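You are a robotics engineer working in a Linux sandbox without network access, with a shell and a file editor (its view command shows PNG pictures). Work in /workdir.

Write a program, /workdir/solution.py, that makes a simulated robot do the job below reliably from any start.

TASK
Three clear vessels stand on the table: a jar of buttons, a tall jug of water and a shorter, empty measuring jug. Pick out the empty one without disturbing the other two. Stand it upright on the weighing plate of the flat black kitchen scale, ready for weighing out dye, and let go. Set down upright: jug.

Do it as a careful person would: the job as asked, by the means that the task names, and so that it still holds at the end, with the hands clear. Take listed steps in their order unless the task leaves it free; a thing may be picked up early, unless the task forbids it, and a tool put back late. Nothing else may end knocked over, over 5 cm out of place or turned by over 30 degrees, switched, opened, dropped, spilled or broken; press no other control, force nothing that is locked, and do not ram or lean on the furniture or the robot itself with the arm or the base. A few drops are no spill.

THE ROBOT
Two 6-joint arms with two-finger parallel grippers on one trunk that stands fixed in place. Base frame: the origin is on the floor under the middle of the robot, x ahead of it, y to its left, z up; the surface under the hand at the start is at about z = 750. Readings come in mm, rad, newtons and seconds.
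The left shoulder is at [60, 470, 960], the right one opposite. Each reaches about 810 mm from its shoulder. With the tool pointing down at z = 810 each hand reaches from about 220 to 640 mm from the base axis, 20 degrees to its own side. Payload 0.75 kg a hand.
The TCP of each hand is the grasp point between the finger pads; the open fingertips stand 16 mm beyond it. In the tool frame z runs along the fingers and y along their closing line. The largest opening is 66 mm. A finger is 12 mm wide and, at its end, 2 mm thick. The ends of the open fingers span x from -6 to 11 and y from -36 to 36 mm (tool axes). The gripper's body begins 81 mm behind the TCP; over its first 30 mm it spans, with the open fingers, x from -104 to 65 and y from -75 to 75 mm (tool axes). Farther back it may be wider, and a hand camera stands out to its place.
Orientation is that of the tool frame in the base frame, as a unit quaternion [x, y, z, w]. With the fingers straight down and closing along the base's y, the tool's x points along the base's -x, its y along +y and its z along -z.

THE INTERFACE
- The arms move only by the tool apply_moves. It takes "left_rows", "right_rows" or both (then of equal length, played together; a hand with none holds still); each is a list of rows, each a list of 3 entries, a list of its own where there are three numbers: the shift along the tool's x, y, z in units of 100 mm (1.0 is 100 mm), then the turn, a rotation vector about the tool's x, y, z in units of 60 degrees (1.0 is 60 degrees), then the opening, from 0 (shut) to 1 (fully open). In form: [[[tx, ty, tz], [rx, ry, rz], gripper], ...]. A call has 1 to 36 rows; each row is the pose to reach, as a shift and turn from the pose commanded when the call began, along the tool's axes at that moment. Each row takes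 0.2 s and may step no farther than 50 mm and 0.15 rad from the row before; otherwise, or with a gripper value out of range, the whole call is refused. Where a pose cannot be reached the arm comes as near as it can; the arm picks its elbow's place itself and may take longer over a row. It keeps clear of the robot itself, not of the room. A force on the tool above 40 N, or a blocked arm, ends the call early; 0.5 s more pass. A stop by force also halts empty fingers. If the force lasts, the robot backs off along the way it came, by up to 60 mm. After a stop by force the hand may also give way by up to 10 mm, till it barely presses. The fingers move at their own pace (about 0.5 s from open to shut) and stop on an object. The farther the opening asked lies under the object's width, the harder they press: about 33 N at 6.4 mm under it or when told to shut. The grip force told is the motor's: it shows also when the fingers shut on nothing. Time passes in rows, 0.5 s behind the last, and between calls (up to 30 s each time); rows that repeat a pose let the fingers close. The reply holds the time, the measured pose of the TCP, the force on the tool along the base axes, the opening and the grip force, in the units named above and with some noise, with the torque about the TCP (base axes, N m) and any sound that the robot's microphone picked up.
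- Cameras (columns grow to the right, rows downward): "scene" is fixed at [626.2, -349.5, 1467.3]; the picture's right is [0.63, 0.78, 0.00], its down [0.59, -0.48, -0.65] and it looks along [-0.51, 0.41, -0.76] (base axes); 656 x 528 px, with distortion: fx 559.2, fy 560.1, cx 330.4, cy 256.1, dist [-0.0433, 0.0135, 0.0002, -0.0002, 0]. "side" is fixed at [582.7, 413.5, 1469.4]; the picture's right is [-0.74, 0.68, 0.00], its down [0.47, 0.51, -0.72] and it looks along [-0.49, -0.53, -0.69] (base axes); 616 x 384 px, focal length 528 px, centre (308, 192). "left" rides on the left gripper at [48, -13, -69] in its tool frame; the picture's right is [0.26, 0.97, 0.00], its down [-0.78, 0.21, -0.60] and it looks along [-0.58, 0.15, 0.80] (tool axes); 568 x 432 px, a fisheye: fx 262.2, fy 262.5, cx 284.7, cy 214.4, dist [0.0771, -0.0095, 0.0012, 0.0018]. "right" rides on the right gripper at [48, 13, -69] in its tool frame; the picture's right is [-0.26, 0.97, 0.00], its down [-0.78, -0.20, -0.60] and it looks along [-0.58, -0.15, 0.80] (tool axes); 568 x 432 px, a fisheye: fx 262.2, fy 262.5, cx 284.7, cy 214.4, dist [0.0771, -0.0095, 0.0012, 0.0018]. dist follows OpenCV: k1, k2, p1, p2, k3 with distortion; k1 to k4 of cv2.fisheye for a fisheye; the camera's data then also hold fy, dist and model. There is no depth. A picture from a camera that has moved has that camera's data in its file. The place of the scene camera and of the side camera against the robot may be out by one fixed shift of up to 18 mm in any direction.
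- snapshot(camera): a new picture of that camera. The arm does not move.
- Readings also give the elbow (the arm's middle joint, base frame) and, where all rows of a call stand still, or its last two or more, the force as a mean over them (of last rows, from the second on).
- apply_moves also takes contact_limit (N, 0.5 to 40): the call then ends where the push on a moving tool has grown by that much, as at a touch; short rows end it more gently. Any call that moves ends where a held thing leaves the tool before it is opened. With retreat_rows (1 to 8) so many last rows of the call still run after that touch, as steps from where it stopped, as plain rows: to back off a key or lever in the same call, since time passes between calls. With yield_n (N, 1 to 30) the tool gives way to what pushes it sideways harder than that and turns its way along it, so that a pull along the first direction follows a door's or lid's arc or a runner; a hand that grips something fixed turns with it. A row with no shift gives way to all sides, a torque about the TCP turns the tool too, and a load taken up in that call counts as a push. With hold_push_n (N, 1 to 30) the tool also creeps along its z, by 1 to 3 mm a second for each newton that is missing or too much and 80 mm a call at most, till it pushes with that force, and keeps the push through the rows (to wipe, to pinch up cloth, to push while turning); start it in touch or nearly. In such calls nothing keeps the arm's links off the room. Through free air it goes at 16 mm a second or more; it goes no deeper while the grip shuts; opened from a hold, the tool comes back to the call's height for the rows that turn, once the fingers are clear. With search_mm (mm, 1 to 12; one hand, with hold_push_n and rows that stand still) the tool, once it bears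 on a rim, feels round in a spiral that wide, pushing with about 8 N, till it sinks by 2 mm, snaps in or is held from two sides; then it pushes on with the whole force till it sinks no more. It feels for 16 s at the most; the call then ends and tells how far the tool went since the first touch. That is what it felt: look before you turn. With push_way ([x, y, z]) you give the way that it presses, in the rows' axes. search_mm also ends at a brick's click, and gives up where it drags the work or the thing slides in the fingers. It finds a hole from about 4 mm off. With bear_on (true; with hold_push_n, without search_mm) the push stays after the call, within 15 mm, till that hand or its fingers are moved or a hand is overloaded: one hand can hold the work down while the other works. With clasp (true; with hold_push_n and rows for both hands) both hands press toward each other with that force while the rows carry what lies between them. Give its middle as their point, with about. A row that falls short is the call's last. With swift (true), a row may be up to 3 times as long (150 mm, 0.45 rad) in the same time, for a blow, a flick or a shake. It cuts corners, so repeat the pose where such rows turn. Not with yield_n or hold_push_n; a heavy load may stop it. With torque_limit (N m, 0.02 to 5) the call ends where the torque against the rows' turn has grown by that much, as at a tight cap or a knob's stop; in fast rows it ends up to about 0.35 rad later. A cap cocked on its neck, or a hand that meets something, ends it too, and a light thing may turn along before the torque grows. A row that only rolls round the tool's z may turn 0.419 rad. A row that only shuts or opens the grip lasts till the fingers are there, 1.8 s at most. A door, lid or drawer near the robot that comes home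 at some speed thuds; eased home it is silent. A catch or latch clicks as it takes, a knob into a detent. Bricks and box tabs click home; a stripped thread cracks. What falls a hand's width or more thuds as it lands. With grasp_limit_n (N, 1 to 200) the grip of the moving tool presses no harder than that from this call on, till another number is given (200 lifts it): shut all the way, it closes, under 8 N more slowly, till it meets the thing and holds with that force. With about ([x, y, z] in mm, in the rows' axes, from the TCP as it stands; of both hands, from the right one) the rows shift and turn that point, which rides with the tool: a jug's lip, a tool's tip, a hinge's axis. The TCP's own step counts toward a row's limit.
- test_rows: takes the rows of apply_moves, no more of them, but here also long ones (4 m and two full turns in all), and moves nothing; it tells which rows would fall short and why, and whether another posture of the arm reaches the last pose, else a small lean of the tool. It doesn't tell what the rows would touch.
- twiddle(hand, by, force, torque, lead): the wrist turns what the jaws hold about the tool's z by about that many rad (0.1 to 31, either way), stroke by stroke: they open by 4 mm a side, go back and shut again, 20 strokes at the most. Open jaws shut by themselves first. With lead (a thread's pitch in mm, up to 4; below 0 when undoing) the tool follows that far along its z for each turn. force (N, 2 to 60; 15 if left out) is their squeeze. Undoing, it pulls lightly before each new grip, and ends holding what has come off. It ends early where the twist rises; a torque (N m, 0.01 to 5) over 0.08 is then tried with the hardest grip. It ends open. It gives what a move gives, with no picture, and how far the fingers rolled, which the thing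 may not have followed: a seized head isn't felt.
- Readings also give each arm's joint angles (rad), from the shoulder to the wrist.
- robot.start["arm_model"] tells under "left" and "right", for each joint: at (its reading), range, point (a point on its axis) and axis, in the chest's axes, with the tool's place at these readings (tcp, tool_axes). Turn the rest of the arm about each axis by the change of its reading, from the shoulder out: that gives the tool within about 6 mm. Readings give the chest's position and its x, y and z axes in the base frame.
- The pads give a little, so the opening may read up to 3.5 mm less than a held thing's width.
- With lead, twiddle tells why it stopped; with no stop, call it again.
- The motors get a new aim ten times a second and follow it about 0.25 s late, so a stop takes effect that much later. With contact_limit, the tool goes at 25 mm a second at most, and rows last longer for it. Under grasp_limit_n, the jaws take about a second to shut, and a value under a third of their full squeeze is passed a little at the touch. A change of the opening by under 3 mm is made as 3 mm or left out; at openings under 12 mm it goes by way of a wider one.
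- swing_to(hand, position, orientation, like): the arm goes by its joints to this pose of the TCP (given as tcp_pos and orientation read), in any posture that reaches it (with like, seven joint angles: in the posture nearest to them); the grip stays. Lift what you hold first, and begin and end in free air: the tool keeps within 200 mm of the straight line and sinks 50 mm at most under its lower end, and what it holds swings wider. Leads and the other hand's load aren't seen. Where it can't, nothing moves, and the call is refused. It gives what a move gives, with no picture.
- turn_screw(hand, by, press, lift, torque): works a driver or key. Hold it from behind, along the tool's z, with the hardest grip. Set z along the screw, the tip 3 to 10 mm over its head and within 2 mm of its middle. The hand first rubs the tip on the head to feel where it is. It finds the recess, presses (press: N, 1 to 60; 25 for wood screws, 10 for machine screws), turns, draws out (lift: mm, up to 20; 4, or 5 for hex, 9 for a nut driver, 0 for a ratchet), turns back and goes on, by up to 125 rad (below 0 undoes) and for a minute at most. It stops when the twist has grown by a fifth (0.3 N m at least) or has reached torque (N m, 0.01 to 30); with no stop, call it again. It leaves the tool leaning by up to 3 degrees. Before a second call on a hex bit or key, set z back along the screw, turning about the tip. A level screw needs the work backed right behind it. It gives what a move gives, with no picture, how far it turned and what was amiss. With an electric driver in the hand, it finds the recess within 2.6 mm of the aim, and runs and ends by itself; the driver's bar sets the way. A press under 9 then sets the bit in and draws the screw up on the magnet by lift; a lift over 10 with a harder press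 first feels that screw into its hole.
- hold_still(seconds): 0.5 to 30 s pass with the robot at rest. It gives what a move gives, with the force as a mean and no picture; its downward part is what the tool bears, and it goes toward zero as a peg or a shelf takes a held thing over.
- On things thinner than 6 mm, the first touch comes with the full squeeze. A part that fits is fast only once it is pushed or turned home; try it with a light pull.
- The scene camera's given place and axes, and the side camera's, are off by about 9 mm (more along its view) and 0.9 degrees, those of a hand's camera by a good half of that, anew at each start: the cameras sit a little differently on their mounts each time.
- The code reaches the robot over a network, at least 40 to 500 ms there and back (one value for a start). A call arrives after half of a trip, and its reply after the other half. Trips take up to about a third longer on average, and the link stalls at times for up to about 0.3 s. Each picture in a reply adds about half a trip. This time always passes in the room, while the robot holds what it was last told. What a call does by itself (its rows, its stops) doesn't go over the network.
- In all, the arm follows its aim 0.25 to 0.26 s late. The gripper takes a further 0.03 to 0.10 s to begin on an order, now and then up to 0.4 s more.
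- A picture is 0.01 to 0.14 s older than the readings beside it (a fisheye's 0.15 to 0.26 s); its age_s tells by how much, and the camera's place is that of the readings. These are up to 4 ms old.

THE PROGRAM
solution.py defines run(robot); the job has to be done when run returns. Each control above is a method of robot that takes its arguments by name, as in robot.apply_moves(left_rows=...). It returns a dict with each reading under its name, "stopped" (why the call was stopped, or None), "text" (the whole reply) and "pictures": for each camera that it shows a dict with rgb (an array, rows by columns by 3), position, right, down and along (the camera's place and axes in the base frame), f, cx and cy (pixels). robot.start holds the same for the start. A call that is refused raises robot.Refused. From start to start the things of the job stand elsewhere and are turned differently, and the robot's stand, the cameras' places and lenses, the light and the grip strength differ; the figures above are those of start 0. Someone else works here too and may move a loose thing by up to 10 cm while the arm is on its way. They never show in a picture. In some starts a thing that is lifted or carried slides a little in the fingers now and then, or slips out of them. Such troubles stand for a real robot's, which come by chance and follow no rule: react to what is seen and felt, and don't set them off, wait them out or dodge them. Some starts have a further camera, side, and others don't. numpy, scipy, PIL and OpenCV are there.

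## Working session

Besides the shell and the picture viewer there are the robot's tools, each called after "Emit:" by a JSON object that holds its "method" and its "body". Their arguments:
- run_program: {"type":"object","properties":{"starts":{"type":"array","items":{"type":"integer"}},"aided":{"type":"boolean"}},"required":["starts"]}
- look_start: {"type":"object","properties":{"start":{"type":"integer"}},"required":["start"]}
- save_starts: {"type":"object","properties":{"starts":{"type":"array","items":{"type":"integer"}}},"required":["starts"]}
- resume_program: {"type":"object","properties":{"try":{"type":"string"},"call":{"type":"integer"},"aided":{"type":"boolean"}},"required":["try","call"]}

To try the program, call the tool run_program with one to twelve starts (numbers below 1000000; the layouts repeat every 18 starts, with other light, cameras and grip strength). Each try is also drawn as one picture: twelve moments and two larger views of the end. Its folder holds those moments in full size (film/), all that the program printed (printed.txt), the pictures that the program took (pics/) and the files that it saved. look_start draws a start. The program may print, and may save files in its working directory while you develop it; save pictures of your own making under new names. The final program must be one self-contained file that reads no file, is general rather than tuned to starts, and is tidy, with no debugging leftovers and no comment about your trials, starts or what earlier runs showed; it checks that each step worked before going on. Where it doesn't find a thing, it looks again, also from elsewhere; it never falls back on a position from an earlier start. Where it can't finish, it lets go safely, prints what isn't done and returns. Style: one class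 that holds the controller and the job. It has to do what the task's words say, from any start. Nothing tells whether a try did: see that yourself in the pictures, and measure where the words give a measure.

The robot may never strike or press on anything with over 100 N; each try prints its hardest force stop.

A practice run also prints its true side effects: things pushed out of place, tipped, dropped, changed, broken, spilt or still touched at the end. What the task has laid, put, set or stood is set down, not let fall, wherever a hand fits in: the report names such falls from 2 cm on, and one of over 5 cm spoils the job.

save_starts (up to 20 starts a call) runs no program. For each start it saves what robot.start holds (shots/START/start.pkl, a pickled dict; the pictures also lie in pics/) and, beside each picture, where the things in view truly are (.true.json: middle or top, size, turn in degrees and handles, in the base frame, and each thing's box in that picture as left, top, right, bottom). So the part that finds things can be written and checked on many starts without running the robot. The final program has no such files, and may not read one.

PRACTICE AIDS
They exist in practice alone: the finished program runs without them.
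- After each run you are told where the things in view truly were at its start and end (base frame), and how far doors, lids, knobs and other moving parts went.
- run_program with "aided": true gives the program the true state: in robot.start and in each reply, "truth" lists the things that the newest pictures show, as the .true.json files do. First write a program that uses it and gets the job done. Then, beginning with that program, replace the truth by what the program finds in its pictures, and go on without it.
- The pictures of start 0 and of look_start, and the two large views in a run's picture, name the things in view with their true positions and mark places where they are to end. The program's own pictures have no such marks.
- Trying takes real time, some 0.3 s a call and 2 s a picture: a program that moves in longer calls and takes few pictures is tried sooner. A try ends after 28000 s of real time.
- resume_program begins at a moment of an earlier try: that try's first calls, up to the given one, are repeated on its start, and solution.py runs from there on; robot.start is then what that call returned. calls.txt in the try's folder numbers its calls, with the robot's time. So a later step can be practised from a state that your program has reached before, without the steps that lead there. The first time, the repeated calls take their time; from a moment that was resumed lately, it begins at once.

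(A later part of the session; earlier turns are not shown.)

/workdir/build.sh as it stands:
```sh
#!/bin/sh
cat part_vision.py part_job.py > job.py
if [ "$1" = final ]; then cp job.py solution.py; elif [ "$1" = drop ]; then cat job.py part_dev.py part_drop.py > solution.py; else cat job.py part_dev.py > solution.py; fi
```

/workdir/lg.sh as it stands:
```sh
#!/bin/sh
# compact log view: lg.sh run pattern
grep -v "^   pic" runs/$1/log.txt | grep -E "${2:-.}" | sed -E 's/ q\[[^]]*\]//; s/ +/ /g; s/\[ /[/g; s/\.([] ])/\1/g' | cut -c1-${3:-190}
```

Emit:
{"method": "run_program", "body": {"starts": [136,137,138,139,140,141,142,143,144,145,146,147]}}

```text
start 136: the program ran to its end; ended at 101 s after 58 calls; force stops 0; side effects: none; picture: runs/036_start136/film.png
truly, at the start (base frame, mm): dye jug middle [279.0, 284.0, 822.0], turned 78.0 degrees; kitchen scale pan top [388.0, -90.0, 768.0], turned -90.0 degrees; lid middle [390.0, 90.0, 917.0], turned -90.0 degrees; water jug middle [414.0, 470.0, 855.0], turned 0.0 degrees; button jar middle [390.0, 90.0, 832.0], turned -90.0 degrees; kitchen scale middle [370.0, -90.0, 759.0], turned -90.0 degrees; kitchen scale tare button middle [284.0, -145.0, 769.0], slid to -0.0 (shut 0.0, open 2.0); button middle [378.0, 69.0, 757.0], turned -160.0 degrees; button middle [402.0, 69.0, 757.0], turned -110.0 degrees; button middle [366.0, 90.0, 757.0], turned 150.0 degrees; button middle [390.0, 90.0, 757.0], turned 0.0 degrees; button middle [414.0, 90.0, 757.0], turned -60.0 degrees; button middle [378.0, 111.0, 757.0], turned 100.0 degrees; button middle [402.0, 111.0, 757.0], turned 50.0 degrees; row counter count key middle [509.0, 264.0, 771.0], slid to -0.0 (shut 0.0, open 2.0); row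 counter reset key middle [509.0, 230.0, 771.0], slid to -0.0 (shut 0.0, open 2.0)
truly, at the end (base frame, mm): dye jug middle [393.0, -77.0, 840.0], turned 66.0 degrees; kitchen scale pan top [388.0, -90.0, 768.0], turned -90.0 degrees; lid middle [390.0, 90.0, 917.0], turned -90.0 degrees; warp beam middle [583.0, -188.0, 764.0], turned to -0.0 degrees (shut 0.0, open -14.0); kitchen scale middle [370.0, -90.0, 759.0], turned -90.0 degrees; kitchen scale tare button middle [284.0, -145.0, 769.0], slid to -0.0 (shut 0.0, open 2.0); button jar middle [390.0, 90.0, 832.0], turned -90.0 degrees; grooved heddle bar middle [683.0, -212.0, 781.0], turned 166.0 degrees; warp thread middle [726.0, -256.0, 773.0]; warp thread middle [727.0, -250.0, 773.0]; warp thread middle [728.0, -246.0, 773.0]; warp thread middle [729.0, -262.0, 773.0]; warp thread middle [730.0, -240.0, 773.0]; warp thread middle [731.0, -235.0, 773.0]; warp thread middle [733.0, -230.0, 773.0]; warp thread middle [732.0, -269.0, 773.0]
truly, parts that move: kitchen scale tare button slides from 0 (shut) to 2 (open) mm: -0 at the start, -0 to -0 on the way, -0 at the end; row counter count key slides from 0 (shut) to 2 (open) mm: -0 at the start, -0 to -0 on the way, -0 at the end; row counter reset key slides from 0 (shut) to 2 (open) mm: -0 at the start, -0 to -0 on the way, -0 at the end; warp beam turns from 0 (shut) to -14 (open) degrees: -0 at the start, -0 to -0 on the way, -0 at the end; warp beam wing nut turns from 0 (shut) to 180 (open) degrees: 0 at the start, 0 to 0 on the way, 0 at the end
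Done: the empty jug stands on the weighing plate.

start 137: the program ran to its end; ended at 140 s after 73 calls; force stops 0; side effects: none; picture: runs/036_start137/film.png
truly, at the start (base frame, mm): dye jug middle [326.0, 293.0, 822.0], turned 133.0 degrees; kitchen scale pan top [338.0, -90.0, 768.0], turned -90.0 degrees; lid middle [340.0, 90.0, 917.0], turned -90.0 degrees; row counter count key middle [459.0, 264.0, 771.0], slid to -0.0 (shut 0.0, open 2.0); row counter reset key middle [459.0, 230.0, 771.0], slid to -0.0 (shut 0.0, open 2.0); row counter middle [470.0, 250.0, 759.0], turned -90.0 degrees; water jug middle [364.0, 470.0, 855.0], turned 0.0 degrees; button jar middle [340.0, 90.0, 832.0], turned -90.0 degrees; knot of waste yarn middle [559.0, 378.0, 757.0]; kitchen scale middle [320.0, -90.0, 759.0], turned -90.0 degrees; tapestry beater comb middle [593.0, 252.0, 755.0], turned -20.0 degrees; red yarn sample card middle [480.0, 440.0, 751.0], turned -92.0 degrees; kitchen scale tare button middle [234.0, -145.0, 769.0], slid to -0.0 (shut 0.0, open 2.0); button middle [352.0, 69.0, 757.0], turned -110.0 degrees; button middle [328.0, 69.0, 757.0], turned -160.0 degrees; button middle [340.0, 90.0, 757.0], turned 0.0 degrees
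truly, at the end (base frame, mm): dye jug middle [340.0, -76.0, 840.0], turned 69.0 degrees; kitchen scale pan top [338.0, -90.0, 768.0], turned -90.0 degrees; lid middle [340.0, 90.0, 917.0], turned -90.0 degrees; warp beam middle [533.0, -188.0, 764.0], turned to -0.0 degrees (shut 0.0, open -14.0); kitchen scale middle [320.0, -90.0, 759.0], turned -90.0 degrees; kitchen scale tare button middle [234.0, -145.0, 769.0], slid to -0.0 (shut 0.0, open 2.0); button jar middle [340.0, 90.0, 832.0], turned -90.0 degrees; grooved heddle bar middle [633.0, -213.0, 781.0], turned 166.0 degrees; warp thread middle [676.0, -256.0, 773.0]; warp thread middle [677.0, -250.0, 773.0]; warp thread middle [678.0, -246.0, 773.0]; warp thread middle [680.0, -240.0, 773.0]; warp thread middle [679.0, -262.0, 773.0]; warp thread middle [681.0, -235.0, 773.0]; warp thread middle [683.0, -230.0, 773.0]; warp thread middle [682.0, -269.0, 773.0]
truly, parts that move: row counter count key slides from 0 (shut) to 2 (open) mm: -0 at the start, -0 to -0 on the way, -0 at the end; row counter reset key slides from 0 (shut) to 2 (open) mm: -0 at the start, -0 to -0 on the way, -0 at the end; kitchen scale tare button slides from 0 (shut) to 2 (open) mm: -0 at the start, -0 to -0 on the way, -0 at the end; warp beam turns from 0 (shut) to -14 (open) degrees: -0 at the start, -0 to -0 on the way, -0 at the end; warp beam wing nut turns from 0 (shut) to 180 (open) degrees: 0 at the start, 0 to 0 on the way, 0 at the end
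Setback: the jug is not seen where it stood.
Done: the empty jug stands on the weighing plate.

start 138: the program ran to its end; ended at 155 s after 73 calls; force stops 0; side effects: none; picture: runs/036_start138/film.png
truly, at the start (base frame, mm): dye jug middle [273.0, 289.0, 822.0], turned -5.0 degrees; kitchen scale pan top [338.0, -90.0, 768.0], turned -90.0 degrees; lid middle [340.0, 90.0, 917.0], turned -90.0 degrees; button jar middle [340.0, 90.0, 832.0], turned -90.0 degrees; kitchen scale middle [320.0, -90.0, 759.0], turned -90.0 degrees; button middle [352.0, 69.0, 757.0], turned -110.0 degrees; button middle [328.0, 69.0, 757.0], turned -160.0 degrees; button middle [365.0, 90.0, 757.0], turned -60.0 degrees; button middle [340.0, 90.0, 757.0], turned 0.0 degrees; button middle [316.0, 90.0, 757.0], turned 150.0 degrees; button middle [352.0, 111.0, 757.0], turned 50.0 degrees; button middle [328.0, 111.0, 757.0], turned 100.0 degrees; kitchen scale tare button middle [234.0, -145.0, 769.0], slid to -0.0 (shut 0.0, open 2.0); water jug middle [364.0, 470.0, 855.0], turned 0.0 degrees; warp beam wing nut middle [576.0, -19.0, 764.0], turned to 0.0 degrees (shut 0.0, open 180.0); warp beam middle [533.0, -188.0, 764.0], turned to -0.0 degrees (shut 0.0, open -14.0)
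truly, at the end (base frame, mm): dye jug middle [338.0, -105.0, 840.0], turned -103.0 degrees; kitchen scale pan top [338.0, -90.0, 768.0], turned -90.0 degrees; lid middle [340.0, 90.0, 917.0], turned -90.0 degrees; warp beam middle [533.0, -188.0, 764.0], turned to -0.0 degrees (shut 0.0, open -14.0); kitchen scale middle [320.0, -90.0, 759.0], turned -90.0 degrees; kitchen scale tare button middle [234.0, -145.0, 769.0], slid to -0.0 (shut 0.0, open 2.0); grooved heddle bar middle [633.0, -213.0, 781.0], turned 166.0 degrees; button jar middle [340.0, 90.0, 832.0], turned -90.0 degrees; warp thread middle [676.0, -256.0, 773.0]; warp thread middle [677.0, -250.0, 773.0]; warp thread middle [678.0, -246.0, 773.0]; warp thread middle [680.0, -240.0, 773.0]; warp thread middle [679.0, -262.0, 773.0]; warp thread middle [681.0, -235.0, 773.0]; warp thread middle [683.0, -230.0, 773.0]; warp thread middle [682.0, -269.0, 773.0]
truly, parts that move: kitchen scale tare button slides from 0 (shut) to 2 (open) mm: -0 at the start, -0 to -0 on the way, -0 at the end; warp beam wing nut turns from 0 (shut) to 180 (open) degrees: 0 at the start, 0 to 0 on the way, 0 at the end; warp beam turns from 0 (shut) to -14 (open) degrees: -0 at the start, -0 to -0 on the way, -0 at the end; row counter reset key slides from 0 (shut) to 2 (open) mm: -0 at the start, -0 to -0 on the way, -0 at the end; row counter count key slides from 0 (shut) to 2 (open) mm: -0 at the start, -0 to -0 on the way, -0 at the end
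Setback: the jug is not seen where it stood.
Done: the empty jug stands on the weighing plate.

start 139: the program ran to its end; ended at 144 s after 66 calls; force stops 0; side effects: none; picture: runs/036_start139/film.png
truly, at the start (base frame, mm): dye jug middle [274.0, 245.0, 822.0], turned -20.0 degrees; kitchen scale pan top [338.0, -140.0, 768.0], turned -90.0 degrees; lid middle [340.0, 40.0, 917.0], turned -90.0 degrees; button jar middle [340.0, 40.0, 832.0], turned -90.0 degrees; kitchen scale middle [320.0, -140.0, 759.0], turned -90.0 degrees; button middle [328.0, 19.0, 757.0], turned -160.0 degrees; button middle [316.0, 40.0, 757.0], turned 150.0 degrees; button middle [352.0, 19.0, 757.0], turned -110.0 degrees; kitchen scale tare button middle [234.0, -195.0, 769.0], slid to -0.0 (shut 0.0, open 2.0); button middle [340.0, 40.0, 757.0], turned 0.0 degrees; button middle [328.0, 61.0, 757.0], turned 100.0 degrees; button middle [365.0, 40.0, 757.0], turned -60.0 degrees; button middle [352.0, 61.0, 757.0], turned 50.0 degrees; water jug middle [364.0, 420.0, 855.0], turned 0.0 degrees; row counter count key middle [459.0, 214.0, 771.0], slid to -0.0 (shut 0.0, open 2.0); row counter reset key middle [459.0, 180.0, 771.0], slid to -0.0 (shut 0.0, open 2.0)
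truly, at the end (base frame, mm): dye jug middle [338.0, -154.0, 840.0], turned -87.0 degrees; kitchen scale pan top [338.0, -140.0, 768.0], turned -90.0 degrees; lid middle [340.0, 40.0, 917.0], turned -90.0 degrees; warp beam middle [533.0, -238.0, 764.0], turned to -0.0 degrees (shut 0.0, open -14.0); kitchen scale middle [320.0, -140.0, 759.0], turned -90.0 degrees; kitchen scale tare button middle [234.0, -195.0, 769.0], slid to -0.0 (shut 0.0, open 2.0); grooved heddle bar middle [633.0, -263.0, 781.0], turned 166.0 degrees; button jar middle [340.0, 40.0, 832.0], turned -90.0 degrees; water jug middle [364.0, 420.0, 855.0], turned 0.0 degrees; warp thread middle [676.0, -306.0, 773.0]; warp thread middle [677.0, -300.0, 773.0]; warp thread middle [678.0, -296.0, 773.0]; warp thread middle [679.0, -312.0, 773.0]; warp thread middle [680.0, -290.0, 773.0]; warp thread middle [681.0, -285.0, 773.0]; warp thread middle [683.0, -280.0, 773.0]
truly, parts that move: kitchen scale tare button slides from 0 (shut) to 2 (open) mm: -0 at the start, -0 to -0 on the way, -0 at the end; row counter count key slides from 0 (shut) to 2 (open) mm: -0 at the start, -0 to -0 on the way, -0 at the end; row counter reset key slides from 0 (shut) to 2 (open) mm: -0 at the start, -0 to -0 on the way, -0 at the end; warp beam wing nut turns from 0 (shut) to 180 (open) degrees: 0 at the start, 0 to 0 on the way, 0 at the end; warp beam turns from 0 (shut) to -14 (open) degrees: -0 at the start, -0 to -0 on the way, -0 at the end
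Setback: the jug is not seen where it stood.
Done: the empty jug stands on the weighing plate.

start 140: the program ran to its end; ended at 111 s after 57 calls; force stops 0; side effects: none; picture: runs/036_start140/film.png
truly, at the start (base frame, mm): dye jug middle [345.0, 279.0, 822.0], turned -60.0 degrees; kitchen scale pan top [388.0, -90.0, 768.0], turned -90.0 degrees; lid middle [390.0, 90.0, 917.0], turned -90.0 degrees; water jug middle [414.0, 470.0, 855.0], turned 0.0 degrees; button jar middle [390.0, 90.0, 832.0], turned -90.0 degrees; kitchen scale tare button middle [284.0, -145.0, 769.0], slid to -0.0 (shut 0.0, open 2.0); kitchen scale middle [370.0, -90.0, 759.0], turned -90.0 degrees; button middle [378.0, 69.0, 757.0], turned -160.0 degrees; button middle [366.0, 90.0, 757.0], turned 150.0 degrees; button middle [402.0, 69.0, 757.0], turned -110.0 degrees; button middle [390.0, 90.0, 757.0], turned 0.0 degrees; button middle [378.0, 111.0, 757.0], turned 100.0 degrees; button middle [414.0, 90.0, 757.0], turned -60.0 degrees; row counter count key middle [509.0, 264.0, 771.0], slid to -0.0 (shut 0.0, open 2.0); button middle [402.0, 111.0, 757.0], turned 50.0 degrees; red yarn sample card middle [530.0, 440.0, 751.0], turned -92.0 degrees
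truly, at the end (base frame, mm): dye jug middle [388.0, -106.0, 840.0], turned -92.0 degrees; kitchen scale pan top [388.0, -90.0, 768.0], turned -90.0 degrees; lid middle [390.0, 90.0, 917.0], turned -90.0 degrees; warp beam middle [583.0, -188.0, 764.0], turned to -0.0 degrees (shut 0.0, open -14.0); kitchen scale middle [370.0, -90.0, 759.0], turned -90.0 degrees; kitchen scale tare button middle [284.0, -145.0, 769.0], slid to -0.0 (shut 0.0, open 2.0); grooved heddle bar middle [683.0, -212.0, 781.0], turned 166.0 degrees; button jar middle [390.0, 90.0, 832.0], turned -90.0 degrees; warp thread middle [726.0, -256.0, 773.0]; warp thread middle [727.0, -250.0, 773.0]; warp thread middle [728.0, -246.0, 773.0]; warp thread middle [729.0, -262.0, 773.0]; warp thread middle [730.0, -240.0, 773.0]; warp thread middle [731.0, -235.0, 773.0]; warp thread middle [733.0, -230.0, 773.0]; warp thread middle [732.0, -269.0, 773.0]
truly, parts that move: kitchen scale tare button slides from 0 (shut) to 2 (open) mm: -0 at the start, -0 to -0 on the way, -0 at the end; row counter count key slides from 0 (shut) to 2 (open) mm: -0 at the start, -0 to -0 on the way, -0 at the end; warp beam turns from 0 (shut) to -14 (open) degrees: -0 at the start, -0 to -0 on the way, -0 at the end; warp beam wing nut turns from 0 (shut) to 180 (open) degrees: 0 at the start, 0 to 0 on the way, 0 at the end; row counter reset key slides from 0 (shut) to 2 (open) mm: -0 at the start, -0 to -0 on the way, -0 at the end
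Done: the empty jug stands on the weighing plate.

start 141: the program ran to its end; ended at 109 s after 69 calls; force stops 0; side effects: none; picture: runs/036_start141/film.png
truly, at the start (base frame, mm): dye jug middle [374.0, 198.0, 822.0], turned -177.0 degrees; kitchen scale pan top [388.0, -140.0, 768.0], turned -90.0 degrees; lid middle [390.0, 40.0, 917.0], turned -90.0 degrees; button jar middle [390.0, 40.0, 832.0], turned -90.0 degrees; kitchen scale tare button middle [284.0, -195.0, 769.0], slid to -0.0 (shut 0.0, open 2.0); kitchen scale middle [370.0, -140.0, 759.0], turned -90.0 degrees; button middle [378.0, 61.0, 757.0], turned 100.0 degrees; button middle [366.0, 40.0, 757.0], turned 150.0 degrees; button middle [402.0, 61.0, 757.0], turned 50.0 degrees; button middle [390.0, 40.0, 757.0], turned 0.0 degrees; button middle [378.0, 19.0, 757.0], turned -160.0 degrees; button middle [414.0, 40.0, 757.0], turned -60.0 degrees; button middle [402.0, 19.0, 757.0], turned -110.0 degrees; row counter reset key middle [509.0, 180.0, 771.0], slid to -0.0 (shut 0.0, open 2.0); row counter count key middle [509.0, 214.0, 771.0], slid to -0.0 (shut 0.0, open 2.0); water jug middle [414.0, 420.0, 855.0], turned 0.0 degrees
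truly, at the end (base frame, mm): dye jug middle [379.0, -131.0, 840.0], turned 139.0 degrees; kitchen scale pan top [388.0, -140.0, 768.0], turned -90.0 degrees; lid middle [390.0, 40.0, 917.0], turned -90.0 degrees; warp beam middle [583.0, -238.0, 764.0], turned to -0.0 degrees (shut 0.0, open -14.0); kitchen scale middle [370.0, -140.0, 759.0], turned -90.0 degrees; kitchen scale tare button middle [284.0, -195.0, 769.0], slid to -0.0 (shut 0.0, open 2.0); grooved heddle bar middle [683.0, -262.0, 781.0], turned 166.0 degrees; button jar middle [390.0, 40.0, 832.0], turned -90.0 degrees; warp thread middle [726.0, -306.0, 773.0]; warp thread middle [727.0, -300.0, 773.0]; water jug middle [414.0, 420.0, 855.0], turned 0.0 degrees; warp thread middle [728.0, -296.0, 773.0]; warp thread middle [730.0, -290.0, 773.0]; warp thread middle [729.0, -312.0, 773.0]; warp thread middle [731.0, -285.0, 773.0]; warp thread middle [733.0, -280.0, 773.0]
truly, parts that move: kitchen scale tare button slides from 0 (shut) to 2 (open) mm: -0 at the start, -0 to -0 on the way, -0 at the end; row counter reset key slides from 0 (shut) to 2 (open) mm: -0 at the start, -0 to -0 on the way, -0 at the end; row counter count key slides from 0 (shut) to 2 (open) mm: -0 at the start, -0 to -0 on the way, -0 at the end; warp beam turns from 0 (shut) to -14 (open) degrees: -0 at the start, -0 to -0 on the way, -0 at the end; warp beam wing nut turns from 0 (shut) to 180 (open) degrees: 0 at the start, 0 to 0 on the way, 0 at the end
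Done: the empty jug stands on the weighing plate.

start 142: the program ran to its end; ended at 105 s after 57 calls; force stops 0; side effects: none; picture: runs/036_start142/film.png
truly, at the start (base frame, mm): dye jug middle [251.0, 241.0, 822.0], turned -91.0 degrees; kitchen scale pan top [388.0, -140.0, 768.0], turned -90.0 degrees; lid middle [390.0, 40.0, 917.0], turned -90.0 degrees; water jug middle [414.0, 420.0, 855.0], turned 0.0 degrees; button jar middle [390.0, 40.0, 832.0], turned -90.0 degrees; kitchen scale tare button middle [284.0, -195.0, 769.0], slid to -0.0 (shut 0.0, open 2.0); kitchen scale middle [370.0, -140.0, 759.0], turned -90.0 degrees; row counter count key middle [509.0, 214.0, 771.0], slid to -0.0 (shut 0.0, open 2.0); row counter reset key middle [509.0, 180.0, 771.0], slid to -0.0 (shut 0.0, open 2.0); button middle [378.0, 19.0, 757.0], turned -160.0 degrees; button middle [366.0, 40.0, 757.0], turned 150.0 degrees; button middle [402.0, 19.0, 757.0], turned -110.0 degrees; row counter middle [520.0, 200.0, 759.0], turned -90.0 degrees; button middle [390.0, 40.0, 757.0], turned 0.0 degrees; button middle [378.0, 61.0, 757.0], turned 100.0 degrees; button middle [402.0, 61.0, 757.0], turned 50.0 degrees
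truly, at the end (base frame, mm): dye jug middle [393.0, -161.0, 840.0], turned -86.0 degrees; kitchen scale pan top [388.0, -140.0, 768.0], turned -90.0 degrees; lid middle [390.0, 40.0, 917.0], turned -90.0 degrees; warp beam middle [583.0, -238.0, 764.0], turned to -0.0 degrees (shut 0.0, open -14.0); kitchen scale middle [370.0, -140.0, 759.0], turned -90.0 degrees; kitchen scale tare button middle [284.0, -195.0, 769.0], slid to -0.0 (shut 0.0, open 2.0); grooved heddle bar middle [683.0, -263.0, 781.0], turned 166.0 degrees; warp thread middle [726.0, -306.0, 773.0]; warp thread middle [727.0, -300.0, 773.0]; warp thread middle [728.0, -296.0, 773.0]; warp thread middle [730.0, -290.0, 773.0]; warp thread middle [729.0, -312.0, 773.0]; warp thread middle [731.0, -285.0, 773.0]; warp thread middle [733.0, -280.0, 773.0]; water jug middle [414.0, 420.0, 855.0], turned 0.0 degrees; button jar middle [390.0, 40.0, 832.0], turned -90.0 degrees
truly, parts that move: kitchen scale tare button slides from 0 (shut) to 2 (open) mm: -0 at the start, -0 to -0 on the way, -0 at the end; row counter count key slides from 0 (shut) to 2 (open) mm: -0 at the start, -0 to -0 on the way, -0 at the end; row counter reset key slides from 0 (shut) to 2 (open) mm: -0 at the start, -0 to -0 on the way, -0 at the end; warp beam turns from 0 (shut) to -14 (open) degrees: -0 at the start, -0 to -0 on the way, -0 at the end; warp beam wing nut turns from 0 (shut) to 180 (open) degrees: 0 at the start, 0 to 0 on the way, 0 at the end
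Done: the empty jug stands on the weighing plate.

start 143: the program ran to its end; ended at 107 s after 55 calls; force stops 0; side effects: none; picture: runs/036_start143/film.png
truly, at the start (base frame, mm): dye jug middle [297.0, 234.0, 822.0], turned -23.0 degrees; kitchen scale pan top [338.0, -140.0, 768.0], turned -90.0 degrees; lid middle [340.0, 40.0, 917.0], turned -90.0 degrees; water jug middle [364.0, 420.0, 855.0], turned 0.0 degrees; button jar middle [340.0, 40.0, 832.0], turned -90.0 degrees; row counter count key middle [459.0, 214.0, 771.0], slid to -0.0 (shut 0.0, open 2.0); row counter reset key middle [459.0, 180.0, 771.0], slid to -0.0 (shut 0.0, open 2.0); kitchen scale middle [320.0, -140.0, 759.0], turned -90.0 degrees; row counter middle [470.0, 200.0, 759.0], turned -90.0 degrees; kitchen scale tare button middle [234.0, -195.0, 769.0], slid to -0.0 (shut 0.0, open 2.0); button middle [328.0, 19.0, 757.0], turned -160.0 degrees; button middle [352.0, 19.0, 757.0], turned -110.0 degrees; button middle [340.0, 40.0, 757.0], turned 0.0 degrees; button middle [316.0, 40.0, 757.0], turned 150.0 degrees; button middle [364.0, 40.0, 757.0], turned -60.0 degrees; knot of waste yarn middle [559.0, 328.0, 757.0]
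truly, at the end (base frame, mm): dye jug middle [340.0, -155.0, 840.0], turned -83.0 degrees; kitchen scale pan top [338.0, -140.0, 768.0], turned -90.0 degrees; lid middle [340.0, 40.0, 917.0], turned -90.0 degrees; warp beam middle [533.0, -238.0, 764.0], turned to -0.0 degrees (shut 0.0, open -14.0); kitchen scale middle [320.0, -140.0, 759.0], turned -90.0 degrees; kitchen scale tare button middle [234.0, -195.0, 769.0], slid to -0.0 (shut 0.0, open 2.0); grooved heddle bar middle [633.0, -262.0, 781.0], turned 166.0 degrees; button jar middle [340.0, 40.0, 832.0], turned -90.0 degrees; water jug middle [364.0, 420.0, 855.0], turned 0.0 degrees; warp thread middle [676.0, -306.0, 773.0]; warp thread middle [677.0, -300.0, 773.0]; warp thread middle [678.0, -296.0, 773.0]; warp thread middle [680.0, -290.0, 773.0]; warp thread middle [679.0, -312.0, 773.0]; warp thread middle [681.0, -285.0, 773.0]; warp thread middle [683.0, -280.0, 773.0]
truly, parts that move: row counter count key slides from 0 (shut) to 2 (open) mm: -0 at the start, -0 to -0 on the way, -0 at the end; row counter reset key slides from 0 (shut) to 2 (open) mm: -0 at the start, -0 to -0 on the way, -0 at the end; kitchen scale tare button slides from 0 (shut) to 2 (open) mm: -0 at the start, -0 to -0 on the way, -0 at the end; warp beam turns from 0 (shut) to -14 (open) degrees: -0 at the start, -0 to -0 on the way, -0 at the end; warp beam wing nut turns from 0 (shut) to 180 (open) degrees: 0 at the start, 0 to 0 on the way, 0 at the end
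Done: the empty jug stands on the weighing plate.

start 144: the program ran to its end; ended at 471 s after 214 calls; force stops 4, the hardest at 40 N; side effects: none; picture: runs/036_start144/film.png
truly, at the start (base frame, mm): dye jug middle [281.0, 172.0, 822.0], turned -177.0 degrees; kitchen scale pan top [338.0, -140.0, 768.0], turned -90.0 degrees; lid middle [340.0, 40.0, 917.0], turned -90.0 degrees; button jar middle [340.0, 40.0, 832.0], turned -90.0 degrees; kitchen scale middle [320.0, -140.0, 759.0], turned -90.0 degrees; kitchen scale tare button middle [234.0, -195.0, 769.0], slid to -0.0 (shut 0.0, open 2.0); button middle [328.0, 19.0, 757.0], turned -160.0 degrees; button middle [352.0, 19.0, 757.0], turned -110.0 degrees; button middle [340.0, 40.0, 757.0], turned 0.0 degrees; button middle [316.0, 40.0, 757.0], turned 150.0 degrees; button middle [364.0, 40.0, 757.0], turned -60.0 degrees; button middle [328.0, 61.0, 757.0], turned 100.0 degrees; button middle [352.0, 61.0, 757.0], turned 50.0 degrees; warp beam middle [533.0, -238.0, 764.0], turned to -0.0 degrees (shut 0.0, open -14.0); water jug middle [364.0, 420.0, 855.0], turned 0.0 degrees; row counter reset key middle [459.0, 180.0, 771.0], slid to -0.0 (shut 0.0, open 2.0)
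truly, at the end (base frame, mm): dye jug middle [315.0, -148.0, 840.0], turned -159.0 degrees; kitchen scale pan top [338.0, -140.0, 768.0], turned -90.0 degrees; lid middle [340.0, 40.0, 917.0], turned -90.0 degrees; warp beam middle [533.0, -238.0, 764.0], turned to -0.0 degrees (shut 0.0, open -14.0); grooved heddle bar middle [633.0, -262.0, 781.0], turned 166.0 degrees; kitchen scale middle [320.0, -140.0, 759.0], turned -90.0 degrees; button jar middle [340.0, 40.0, 832.0], turned -90.0 degrees; water jug middle [364.0, 420.0, 855.0], turned 0.0 degrees; warp thread middle [677.0, -300.0, 773.0]; warp thread middle [676.0, -306.0, 773.0]; warp thread middle [678.0, -296.0, 773.0]; warp thread middle [680.0, -290.0, 773.0]; warp thread middle [681.0, -285.0, 773.0]; warp thread middle [683.0, -280.0, 773.0]; warp thread middle [679.0, -312.0, 773.0]; warp thread middle [684.0, -275.0, 773.0]
truly, parts that move: kitchen scale tare button slides from 0 (shut) to 2 (open) mm: -0 at the start, -0 to -0 on the way, -0 at the end; warp beam turns from 0 (shut) to -14 (open) degrees: -0 at the start, -0 to -0 on the way, -0 at the end; row counter reset key slides from 0 (shut) to 2 (open) mm: -0 at the start, -0 to -0 on the way, -0 at the end; warp beam wing nut turns from 0 (shut) to 180 (open) degrees: 0 at the start, 0 to 0 on the way, 0 at the end; row counter count key slides from 0 (shut) to 2 (open) mm: -0 at the start, -0 to -0 on the way, -0 at the end
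Setback: the jug is not seen where it stood.
Setback: the fingers did not get over the rim.
Setback: the fingers did not get over the rim.
Setback: the fingers did not get over the rim.
Done: the empty jug stands on the weighing plate.

start 145: the program ran to its end; ended at 115 s after 57 calls; force stops 0; side effects: none; picture: runs/036_start145/film.png
truly, at the start (base frame, mm): dye jug middle [288.0, 178.0, 822.0], turned -83.0 degrees; kitchen scale pan top [338.0, -190.0, 768.0], turned -90.0 degrees; lid middle [340.0, -10.0, 917.0], turned -90.0 degrees; button jar middle [340.0, -10.0, 832.0], turned -90.0 degrees; row counter reset key middle [459.0, 130.0, 771.0], slid to -0.0 (shut 0.0, open 2.0); row counter count key middle [459.0, 164.0, 771.0], slid to -0.0 (shut 0.0, open 2.0); button middle [328.0, 11.0, 757.0], turned 100.0 degrees; button middle [352.0, 11.0, 757.0], turned 50.0 degrees; row counter middle [470.0, 150.0, 759.0], turned -90.0 degrees; button middle [340.0, -10.0, 757.0], turned 0.0 degrees; button middle [315.0, -10.0, 757.0], turned 150.0 degrees; water jug middle [364.0, 370.0, 855.0], turned 0.0 degrees; button middle [364.0, -10.0, 757.0], turned -60.0 degrees; button middle [328.0, -31.0, 757.0], turned -160.0 degrees; button middle [352.0, -31.0, 757.0], turned -110.0 degrees; kitchen scale middle [320.0, -190.0, 759.0], turned -90.0 degrees
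truly, at the end (base frame, mm): dye jug middle [344.0, -206.0, 840.0], turned -72.0 degrees; kitchen scale pan top [338.0, -190.0, 768.0], turned -90.0 degrees; warp beam middle [533.0, -288.0, 764.0], turned to -0.0 degrees (shut 0.0, open -14.0); lid middle [340.0, -10.0, 917.0], turned -90.0 degrees; kitchen scale middle [320.0, -190.0, 759.0], turned -90.0 degrees; kitchen scale tare button middle [234.0, -245.0, 769.0], slid to -0.0 (shut 0.0, open 2.0); water jug middle [364.0, 370.0, 855.0], turned 0.0 degrees; grooved heddle bar middle [633.0, -313.0, 781.0], turned 166.0 degrees; warp thread middle [676.0, -356.0, 773.0]; warp thread middle [677.0, -350.0, 773.0]; warp thread middle [678.0, -346.0, 773.0]; warp thread middle [680.0, -340.0, 773.0]; warp thread middle [679.0, -362.0, 773.0]; warp thread middle [681.0, -335.0, 773.0]; warp thread middle [683.0, -330.0, 773.0]; button jar middle [340.0, -10.0, 832.0], turned -90.0 degrees
truly, parts that move: row counter reset key slides from 0 (shut) to 2 (open) mm: -0 at the start, -0 to -0 on the way, -0 at the end; row counter count key slides from 0 (shut) to 2 (open) mm: -0 at the start, -0 to -0 on the way, -0 at the end; kitchen scale tare button slides from 0 (shut) to 2 (open) mm: -0 at the start, -0 to -0 on the way, -0 at the end; warp beam turns from 0 (shut) to -14 (open) degrees: -0 at the start, -0 to -0 on the way, -0 at the end; warp beam wing nut turns from 0 (shut) to 180 (open) degrees: 0 at the start, 0 to 0 on the way, 0 at the end
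Done: the empty jug stands on the weighing plate.

start 146: the program ran to its end; ended at 122 s after 59 calls; force stops 0; side effects: none; picture: runs/036_start146/film.png
truly, at the start (base frame, mm): dye jug middle [283.0, 213.0, 822.0], turned 45.0 degrees; kitchen scale pan top [338.0, -140.0, 768.0], turned -90.0 degrees; lid middle [340.0, 40.0, 917.0], turned -90.0 degrees; kitchen scale middle [320.0, -140.0, 759.0], turned -90.0 degrees; button jar middle [340.0, 40.0, 832.0], turned -90.0 degrees; kitchen scale tare button middle [234.0, -195.0, 769.0], slid to -0.0 (shut 0.0, open 2.0); water jug middle [364.0, 420.0, 855.0], turned 0.0 degrees; button middle [328.0, 19.0, 757.0], turned -160.0 degrees; button middle [352.0, 19.0, 757.0], turned -110.0 degrees; button middle [340.0, 40.0, 757.0], turned 0.0 degrees; button middle [316.0, 40.0, 757.0], turned 150.0 degrees; button middle [364.0, 40.0, 757.0], turned -60.0 degrees; row counter count key middle [459.0, 214.0, 771.0], slid to -0.0 (shut 0.0, open 2.0); row counter reset key middle [459.0, 180.0, 771.0], slid to -0.0 (shut 0.0, open 2.0); button middle [328.0, 61.0, 757.0], turned 100.0 degrees; button middle [352.0, 61.0, 757.0], turned 50.0 degrees
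truly, at the end (base frame, mm): dye jug middle [345.0, -129.0, 840.0], turned 64.0 degrees; kitchen scale pan top [338.0, -140.0, 768.0], turned -90.0 degrees; lid middle [340.0, 40.0, 917.0], turned -90.0 degrees; warp beam middle [533.0, -238.0, 764.0], turned to -0.0 degrees (shut 0.0, open -14.0); grooved heddle bar middle [633.0, -262.0, 781.0], turned 166.0 degrees; kitchen scale middle [320.0, -140.0, 759.0], turned -90.0 degrees; button jar middle [340.0, 40.0, 832.0], turned -90.0 degrees; water jug middle [364.0, 420.0, 855.0], turned 0.0 degrees; warp thread middle [677.0, -300.0, 773.0]; warp thread middle [676.0, -306.0, 773.0]; warp thread middle [678.0, -296.0, 773.0]; warp thread middle [680.0, -290.0, 773.0]; warp thread middle [681.0, -285.0, 773.0]; warp thread middle [679.0, -312.0, 773.0]; warp thread middle [683.0, -280.0, 773.0]; kitchen scale tare button middle [234.0, -195.0, 769.0], slid to -0.0 (shut 0.0, open 2.0)
truly, parts that move: kitchen scale tare button slides from 0 (shut) to 2 (open) mm: -0 at the start, -0 to -0 on the way, -0 at the end; row counter count key slides from 0 (shut) to 2 (open) mm: -0 at the start, -0 to -0 on the way, -0 at the end; row counter reset key slides from 0 (shut) to 2 (open) mm: -0 at the start, -0 to -0 on the way, -0 at the end; warp beam turns from 0 (shut) to -14 (open) degrees: -0 at the start, -0 to -0 on the way, -0 at the end; warp beam wing nut turns from 0 (shut) to 180 (open) degrees: 0 at the start, 0 to 0 on the way, 0 at the end
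Done: the empty jug stands on the weighing plate.

start 147: the program ran to its end; ended at 98 s after 53 calls; force stops 0; side effects: none; picture: runs/036_start147/film.png
truly, at the start (base frame, mm): dye jug middle [267.0, 163.0, 822.0], turned 21.0 degrees; kitchen scale pan top [338.0, -190.0, 768.0], turned -90.0 degrees; lid middle [340.0, -10.0, 917.0], turned -90.0 degrees; button jar middle [340.0, -10.0, 832.0], turned -90.0 degrees; row counter reset key middle [459.0, 130.0, 771.0], slid to -0.0 (shut 0.0, open 2.0); row counter count key middle [459.0, 164.0, 771.0], slid to -0.0 (shut 0.0, open 2.0); button middle [328.0, 11.0, 757.0], turned 100.0 degrees; button middle [352.0, 11.0, 757.0], turned 50.0 degrees; button middle [340.0, -10.0, 757.0], turned 0.0 degrees; row counter middle [470.0, 150.0, 759.0], turned -90.0 degrees; button middle [316.0, -10.0, 757.0], turned 150.0 degrees; button middle [364.0, -10.0, 757.0], turned -60.0 degrees; water jug middle [364.0, 370.0, 855.0], turned 0.0 degrees; button middle [328.0, -31.0, 757.0], turned -160.0 degrees; button middle [352.0, -31.0, 757.0], turned -110.0 degrees; kitchen scale middle [320.0, -190.0, 759.0], turned -90.0 degrees
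truly, at the end (base frame, mm): dye jug middle [334.0, -203.0, 840.0], turned -93.0 degrees; kitchen scale pan top [338.0, -190.0, 768.0], turned -90.0 degrees; warp beam middle [533.0, -288.0, 764.0], turned to -0.0 degrees (shut 0.0, open -14.0); lid middle [340.0, -10.0, 917.0], turned -90.0 degrees; kitchen scale middle [320.0, -190.0, 759.0], turned -90.0 degrees; kitchen scale tare button middle [234.0, -245.0, 769.0], slid to -0.0 (shut 0.0, open 2.0); grooved heddle bar middle [633.0, -312.0, 781.0], turned 166.0 degrees; water jug middle [364.0, 370.0, 855.0], turned 0.0 degrees; warp thread middle [676.0, -356.0, 773.0]; warp thread middle [677.0, -350.0, 773.0]; warp thread middle [678.0, -346.0, 773.0]; warp thread middle [680.0, -340.0, 773.0]; warp thread middle [679.0, -362.0, 773.0]; warp thread middle [681.0, -335.0, 773.0]; warp thread middle [683.0, -330.0, 773.0]; warp thread middle [682.0, -369.0, 773.0]
truly, parts that move: row counter reset key slides from 0 (shut) to 2 (open) mm: -0 at the start, -0 to -0 on the way, -0 at the end; row counter count key slides from 0 (shut) to 2 (open) mm: -0 at the start, -0 to -0 on the way, -0 at the end; kitchen scale tare button slides from 0 (shut) to 2 (open) mm: -0 at the start, -0 to -0 on the way, -0 at the end; warp beam turns from 0 (shut) to -14 (open) degrees: -0 at the start, -0 to -0 on the way, -0 at the end; warp beam wing nut turns from 0 (shut) to 180 (open) degrees: 0 at the start, 0 to 0 on the way, 0 at the end
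Done: the empty jug stands on the weighing plate.
```

View /workdir/runs/036_start144/film.png

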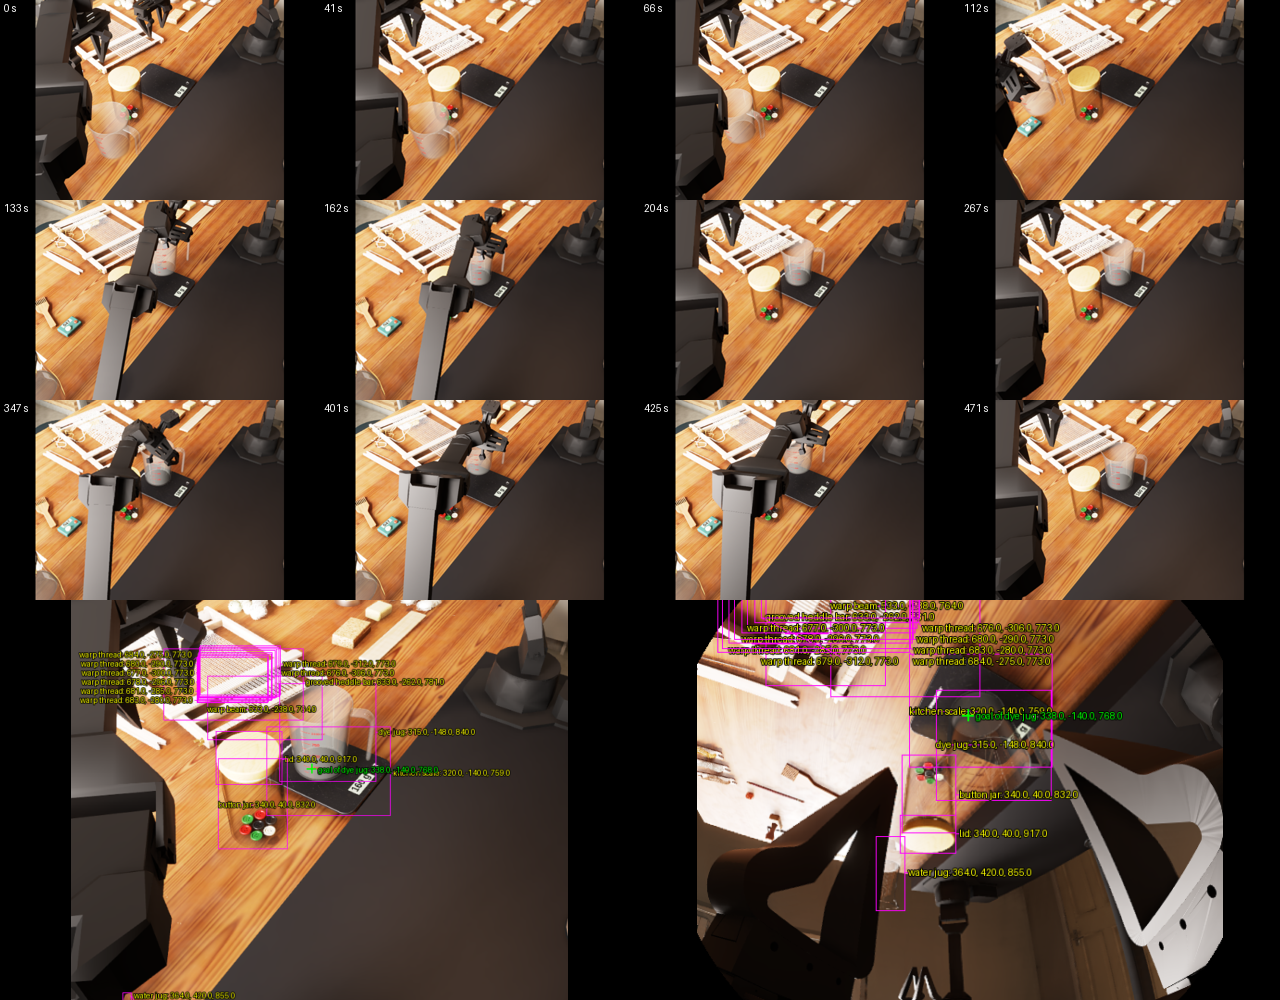

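```bash
cd /workdir && ls runs/036_start144 runs/036_start144/pics | head -30; awk '{printf "%s:%s%s ", $1, $2, substr($4,1,1)} END {print ""}' runs/036_start144/calls.txt | fold -w 220
```

```text
runs/036_start144:
calls.txt
film
film.png
pics
printed.txt
solution.py

runs/036_start144/pics:
000_left.json
000_left.png
000_right.json
000_right.png
000_scene.json
000_scene.png
000_side.json
000_side.png
005_left.json
005_left.png
007_left.json
007_left.png
010_right.json
010_right.png
011_scene.json
011_scene.png
012_side.json
012_side.png
017_left.json
017_left.png
018_left.json
1:1.7a 2:3.5a 3:6.3a 4:6.6s 5:9.3a 6:9.6s 7:11.9a 8:12.2s 9:12.6s 10:13.0s 11:40.7a 12:46.7a 13:46.9s 14:48.1s 15:49.8a 16:50.1s 17:52.8a 18:54.5a 19:56.3a 20:62.3a 21:62.5s 22:65.2a 23:65.5s 24:65.9s 25:66.3s 26:66.8s 2
7:89.1a 28:95.1a 29:95.4s 30:96.5s 31:98.3a 32:98.5s 33:99.7s 34:104.7a 35:106.5a 36:108.7a 37:110.1a 38:112.1a 39:113.3a 40:115.7a 41:118.0a 42:120.0a 43:122.0a 44:124.0a 45:126.1a 46:126.4s 47:126.9s 48:127.3s 49:130.7
a 50:131.7a 51:132.7a 52:133.0s 53:133.4s 54:133.8s 55:137.4a 56:137.7s 57:138.1s 58:138.6s 59:143.9a 60:144.2s 61:144.6s 62:145.0s 63:148.7a 64:150.3a 65:151.9a 66:152.1s 67:152.6s 68:153.0s 69:156.8a 70:158.0a 71:159.2
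a 72:160.6a 73:161.8a 74:163.1a 75:165.0a 76:166.2a 77:167.3a 78:168.5a 79:170.5a 80:175.7a 81:175.9s 82:178.6a 83:178.9s 84:179.3s 85:179.7s 86:180.2s 87:203.8a 88:209.0a 89:209.3s 90:210.2s 91:211.9a 92:212.3s 93:213.1
s 94:215.3a 95:219.1a 96:220.8a 97:222.6a 98:223.9a 99:225.6a 100:231.0a 101:231.4s 102:234.1a 103:234.3s 104:234.7s 105:235.2s 106:235.6s 107:266.9a 108:272.7a 109:273.0s 110:273.9s 111:275.6a 112:275.9s 113:276.8s 114:
280.1a 115:282.6a 116:284.4a 117:286.1a 118:287.9a 119:293.7a 120:293.9s 121:296.7a 122:296.9s 123:297.4s 124:297.8s 125:298.2s 126:329.5a 127:334.9a 128:335.1s 129:336.2s 130:337.9a 131:338.1s 132:339.1s 133:342.0a 134:
345.4a 135:347.2a 136:349.0a 137:350.8a 138:356.1a 139:356.4s 140:359.1a 141:359.4s 142:359.9s 143:360.3s 144:360.8s 145:379.7a 146:384.5a 147:384.8s 148:385.6s 149:387.4a 150:387.6s 151:388.5s 152:393.4a 153:395.2a 154:
396.8a 155:398.4a 156:400.2a 157:400.4s 158:400.9s 159:401.3s 160:404.5a 161:405.6a 162:405.9s 163:406.2s 164:406.6s 165:409.9a 166:410.9a 167:411.9a 168:412.1s 169:412.5s 170:412.9s 171:416.3a 172:417.7a 173:419.0a 174:
419.3s 175:419.7s 176:420.2s 177:423.3a 178:424.5a 179:424.8s 180:425.3s 181:425.6s 182:428.6a 183:430.2a 184:430.5s 185:430.9s 186:431.4s 187:434.7a 188:436.1a 189:437.4a 190:438.8a 191:440.2a 192:441.4a 193:442.6a 194:
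443.7a 195:444.9a 196:446.2a 197:447.4a 198:448.5a 199:449.7a 200:451.0a 201:452.2a 202:453.4a 203:454.5a 204:456.4a 205:458.3a 206:459.7a 207:461.5a 208:466.5a 209:466.8s 210:469.5a 211:469.7s 212:470.1s 213:470.5s 214:
470.9s 
```

```bash
cd /workdir && ./build.sh
```

```text
(no output)
```

Emit:
{"method": "run_program", "body": {"starts": [144], "aided": true}}

```text
start 144: the program ran to its end; ended at 167 s after 79 calls; force stops 0; side effects: none; picture: runs/037_start144/film.png
truly, at the start (base frame, mm): dye jug middle [281.0, 172.0, 822.0], turned -177.0 degrees; kitchen scale pan top [338.0, -140.0, 768.0], turned -90.0 degrees; lid middle [340.0, 40.0, 917.0], turned -90.0 degrees; button jar middle [340.0, 40.0, 832.0], turned -90.0 degrees; kitchen scale middle [320.0, -140.0, 759.0], turned -90.0 degrees; kitchen scale tare button middle [234.0, -195.0, 769.0], slid to -0.0 (shut 0.0, open 2.0); button middle [328.0, 19.0, 757.0], turned -160.0 degrees; button middle [352.0, 19.0, 757.0], turned -110.0 degrees; button middle [340.0, 40.0, 757.0], turned 0.0 degrees; button middle [316.0, 40.0, 757.0], turned 150.0 degrees; button middle [364.0, 40.0, 757.0], turned -60.0 degrees; button middle [328.0, 61.0, 757.0], turned 100.0 degrees; button middle [352.0, 61.0, 757.0], turned 50.0 degrees; warp beam middle [533.0, -238.0, 764.0], turned to -0.0 degrees (shut 0.0, open -14.0); water jug middle [364.0, 420.0, 855.0], turned 0.0 degrees; row counter reset key middle [459.0, 180.0, 771.0], slid to -0.0 (shut 0.0, open 2.0)
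truly, at the end (base frame, mm): dye jug middle [332.0, -125.0, 840.0], turned 103.0 degrees; kitchen scale pan top [338.0, -140.0, 768.0], turned -90.0 degrees; lid middle [340.0, 40.0, 917.0], turned -90.0 degrees; warp beam middle [533.0, -238.0, 764.0], turned to -0.0 degrees (shut 0.0, open -14.0); kitchen scale middle [320.0, -140.0, 759.0], turned -90.0 degrees; kitchen scale tare button middle [234.0, -195.0, 769.0], slid to -0.0 (shut 0.0, open 2.0); grooved heddle bar middle [633.0, -262.0, 781.0], turned 166.0 degrees; button jar middle [340.0, 40.0, 832.0], turned -90.0 degrees; water jug middle [364.0, 420.0, 855.0], turned 0.0 degrees; warp thread middle [676.0, -306.0, 773.0]; warp thread middle [677.0, -300.0, 773.0]; warp thread middle [678.0, -296.0, 773.0]; warp thread middle [679.0, -312.0, 773.0]; warp thread middle [680.0, -290.0, 773.0]; warp thread middle [681.0, -285.0, 773.0]; warp thread middle [682.0, -319.0, 773.0]
truly, parts that move: kitchen scale tare button slides from 0 (shut) to 2 (open) mm: -0 at the start, -0 to -0 on the way, -0 at the end; warp beam turns from 0 (shut) to -14 (open) degrees: -0 at the start, -0 to -0 on the way, -0 at the end; row counter reset key slides from 0 (shut) to 2 (open) mm: -0 at the start, -0 to -0 on the way, -0 at the end; warp beam wing nut turns from 0 (shut) to 180 (open) degrees: 0 at the start, 0 to 0 on the way, 0 at the end; row counter count key slides from 0 (shut) to 2 (open) mm: -0 at the start, -0 to -0 on the way, -0 at the end
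the jug slipped out of the fingers. / Done: the empty jug stands on the weighing plate.
```

```bash
cd /workdir && cmp solution_v36.py runs/036_start144/solution.py && echo "v36 = the version that ran 136-147"; tail -3 solution.py | cut -c1-120; ./lg.sh 037_start144 "##|plan_|pinch|carry|held_jug_and|TRUE" 170 | head -50
```

```text
v36 = the version that ran 136-147
    finally:
        LOG.append('TRUE ' + _jug() + ' pan ' + str(TRUTH.get('kitchen scale pan', {}).get('top')))
        pickle.dump(PICS, open('log.pkl', 'wb')); open('log.txt', 'w').write('\n'.join(LOG) + '\n'); builtins.print(' / 
 plan_carry [0.6s] tilt 40.0 h [-135 -113 -91 -69 -63 -68 -72 -78 -83 -89] lift 85.0 rad 160 cost 657
53.5 l pinch n14 [249 204 875] e[1.4 -0.1 -0 ] r[-0.4 -0.5 -0.1] F[3 0 6] w66.0 g0.0 JUG [295.5 172.8 750 ] y-177 t0 
55.3 l pinch.set_grip n3 [250 204 875] e[-0.1 -0.3 -0.3] r[0.1 0.1 0.1] F[-1 4 8] w6.7 g32.9 JUG [298.4 174.8 752 ] y-173 t2 
57.7 l carry.reach n7 [249 204 960] e[-3.1 1.7 -14.5] r[1.6 2.1 -0.2] F[-0 -1 -12] w2.4 g32.8 JUG [282.3 168.7 793 ] y171 t4 
58.8 l carry.reach n2 [249 204 960] e[-0.9 0.4 -0.2] r[0.3 0.1 -0.2] F[1 -2 -12] w2.4 g33.1 JUG [287.3 165.7 809 ] y171 t2 
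61.2 l carry.reach n5 [299 235 960] e[2 -3.6 5.8] r[-1 -0.5 -0.5] F[4 1 1] w0.0 g22.9 JUG [277.1 250.3 750 ] y-167 t0 stopped in row 5 (left hand): the held thing left th
## Setback: the jug slipped out of the fingers.
 plan_carry [0.6s] tilt 45.0 h [5 -17 -39 -59 -64 -69 -75 -81 -87] lift 85.0 rad 173 cost 265
108.7 l pinch n13 [297 192 875] e[0.4 -0.6 0.3] r[-0.1 -0.3 -0.2] F[-1 -3 6] w66.0 g0.1 JUG [277.1 250.3 750 ] y-167 t0 
110.5 l pinch.set_grip n3 [297 191 875] e[0.2 0.3 -0.3] r[0 0 -0.1] F[-2 -1 8] w8.9 g32.7 JUG [273.9 242.2 751 ] y-163 t1 
112.7 l carry.reach n7 [297 192 960] e[-1.9 4.4 -15.3] r[1.9 0.9 -0.1] F[0 -0 -13] w8.9 g33.1 JUG [270.9 248.2 823 ] y-163 t3 
114.1 l carry.reach n3 [297 192 960] e[-0.1 -0.3 -0.9] r[0.3 0.2 0.1] F[1 -1 -12] w8.9 g33.1 JUG [272.9 242.2 836 ] y-163 t1 
116.1 l carry.reach n6 [366 172 960] e[0.4 -2.1 5.5] r[-1 -0.2 0.7] F[2 -5 -3] w8.9 g32.9 JUG [362.5 224 841 ] y176 t1 
118.1 l carry.reach n6 [420 145 960] e[-3.1 1.7 5.4] r[0.1 0.2 -0.3] F[-12 9 -1] w8.9 g33.3 JUG [435.9 198.4 842 ] y153 t1 
120.1 l carry.reach n6 [455 95 960] e[0.1 -2 1.3] r[-0.6 -0.4 -0.3] F[-14 9 -1] w8.9 g32.9 JUG [491.9 134.4 838 ] y133 t2 
122.0 l carry.reach n6 [469 23 960] e[2.7 2.5 -0.1] r[0.3 0.2 0.3] F[-15 14 -4] w8.9 g33.5 JUG [510.1 65.7 837 ] y129 t1 
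124.0 l carry.reach n6 [457 -45 960] e[-0.3 -0.8 -0.3] r[0.2 -0.3 0 ] F[-16 19 -4] w8.9 g32.5 JUG [498.9 -11.2 838 ] y123 t2 
126.0 l carry.reach n6 [418 -104 960] e[0.6 0.7 -1.9] r[0.1 0.4 -0.3] F[-17 23 -4] w8.4 g32.9 JUG [465.4 -75 837 ] y116 t3 
128.0 l carry.reach n6 [357 -141 960] e[0.5 0.8 -0.3] r[0.3 -0.2 0.1] F[-12 21 -2] w7.9 g33.2 JUG [408.7 -119.7 841 ] y109 t7 
130.2 l carry.reach n7 [283 -162 938] e[0.9 -2.5 -6.7] r[0.3 0 -0.2] F[7 -13 2] w7.9 g32.5 JUG [337 -150.2 812 ] y102 t6 
 held_jug_and_plate [1.8s] off [5.6 -17.9 45 ] tip [-6.1 -0.7]
 held_jug_and_plate [1.7s] off [-0.9 -2.3 48.1] tip [-0.7 -0.3]
## Done: the empty jug stands on the weighing plate.
TRUE JUG [335.3 -139.1 768 ] y103 t0 pan [338.0, -140.0, 768.0]
```

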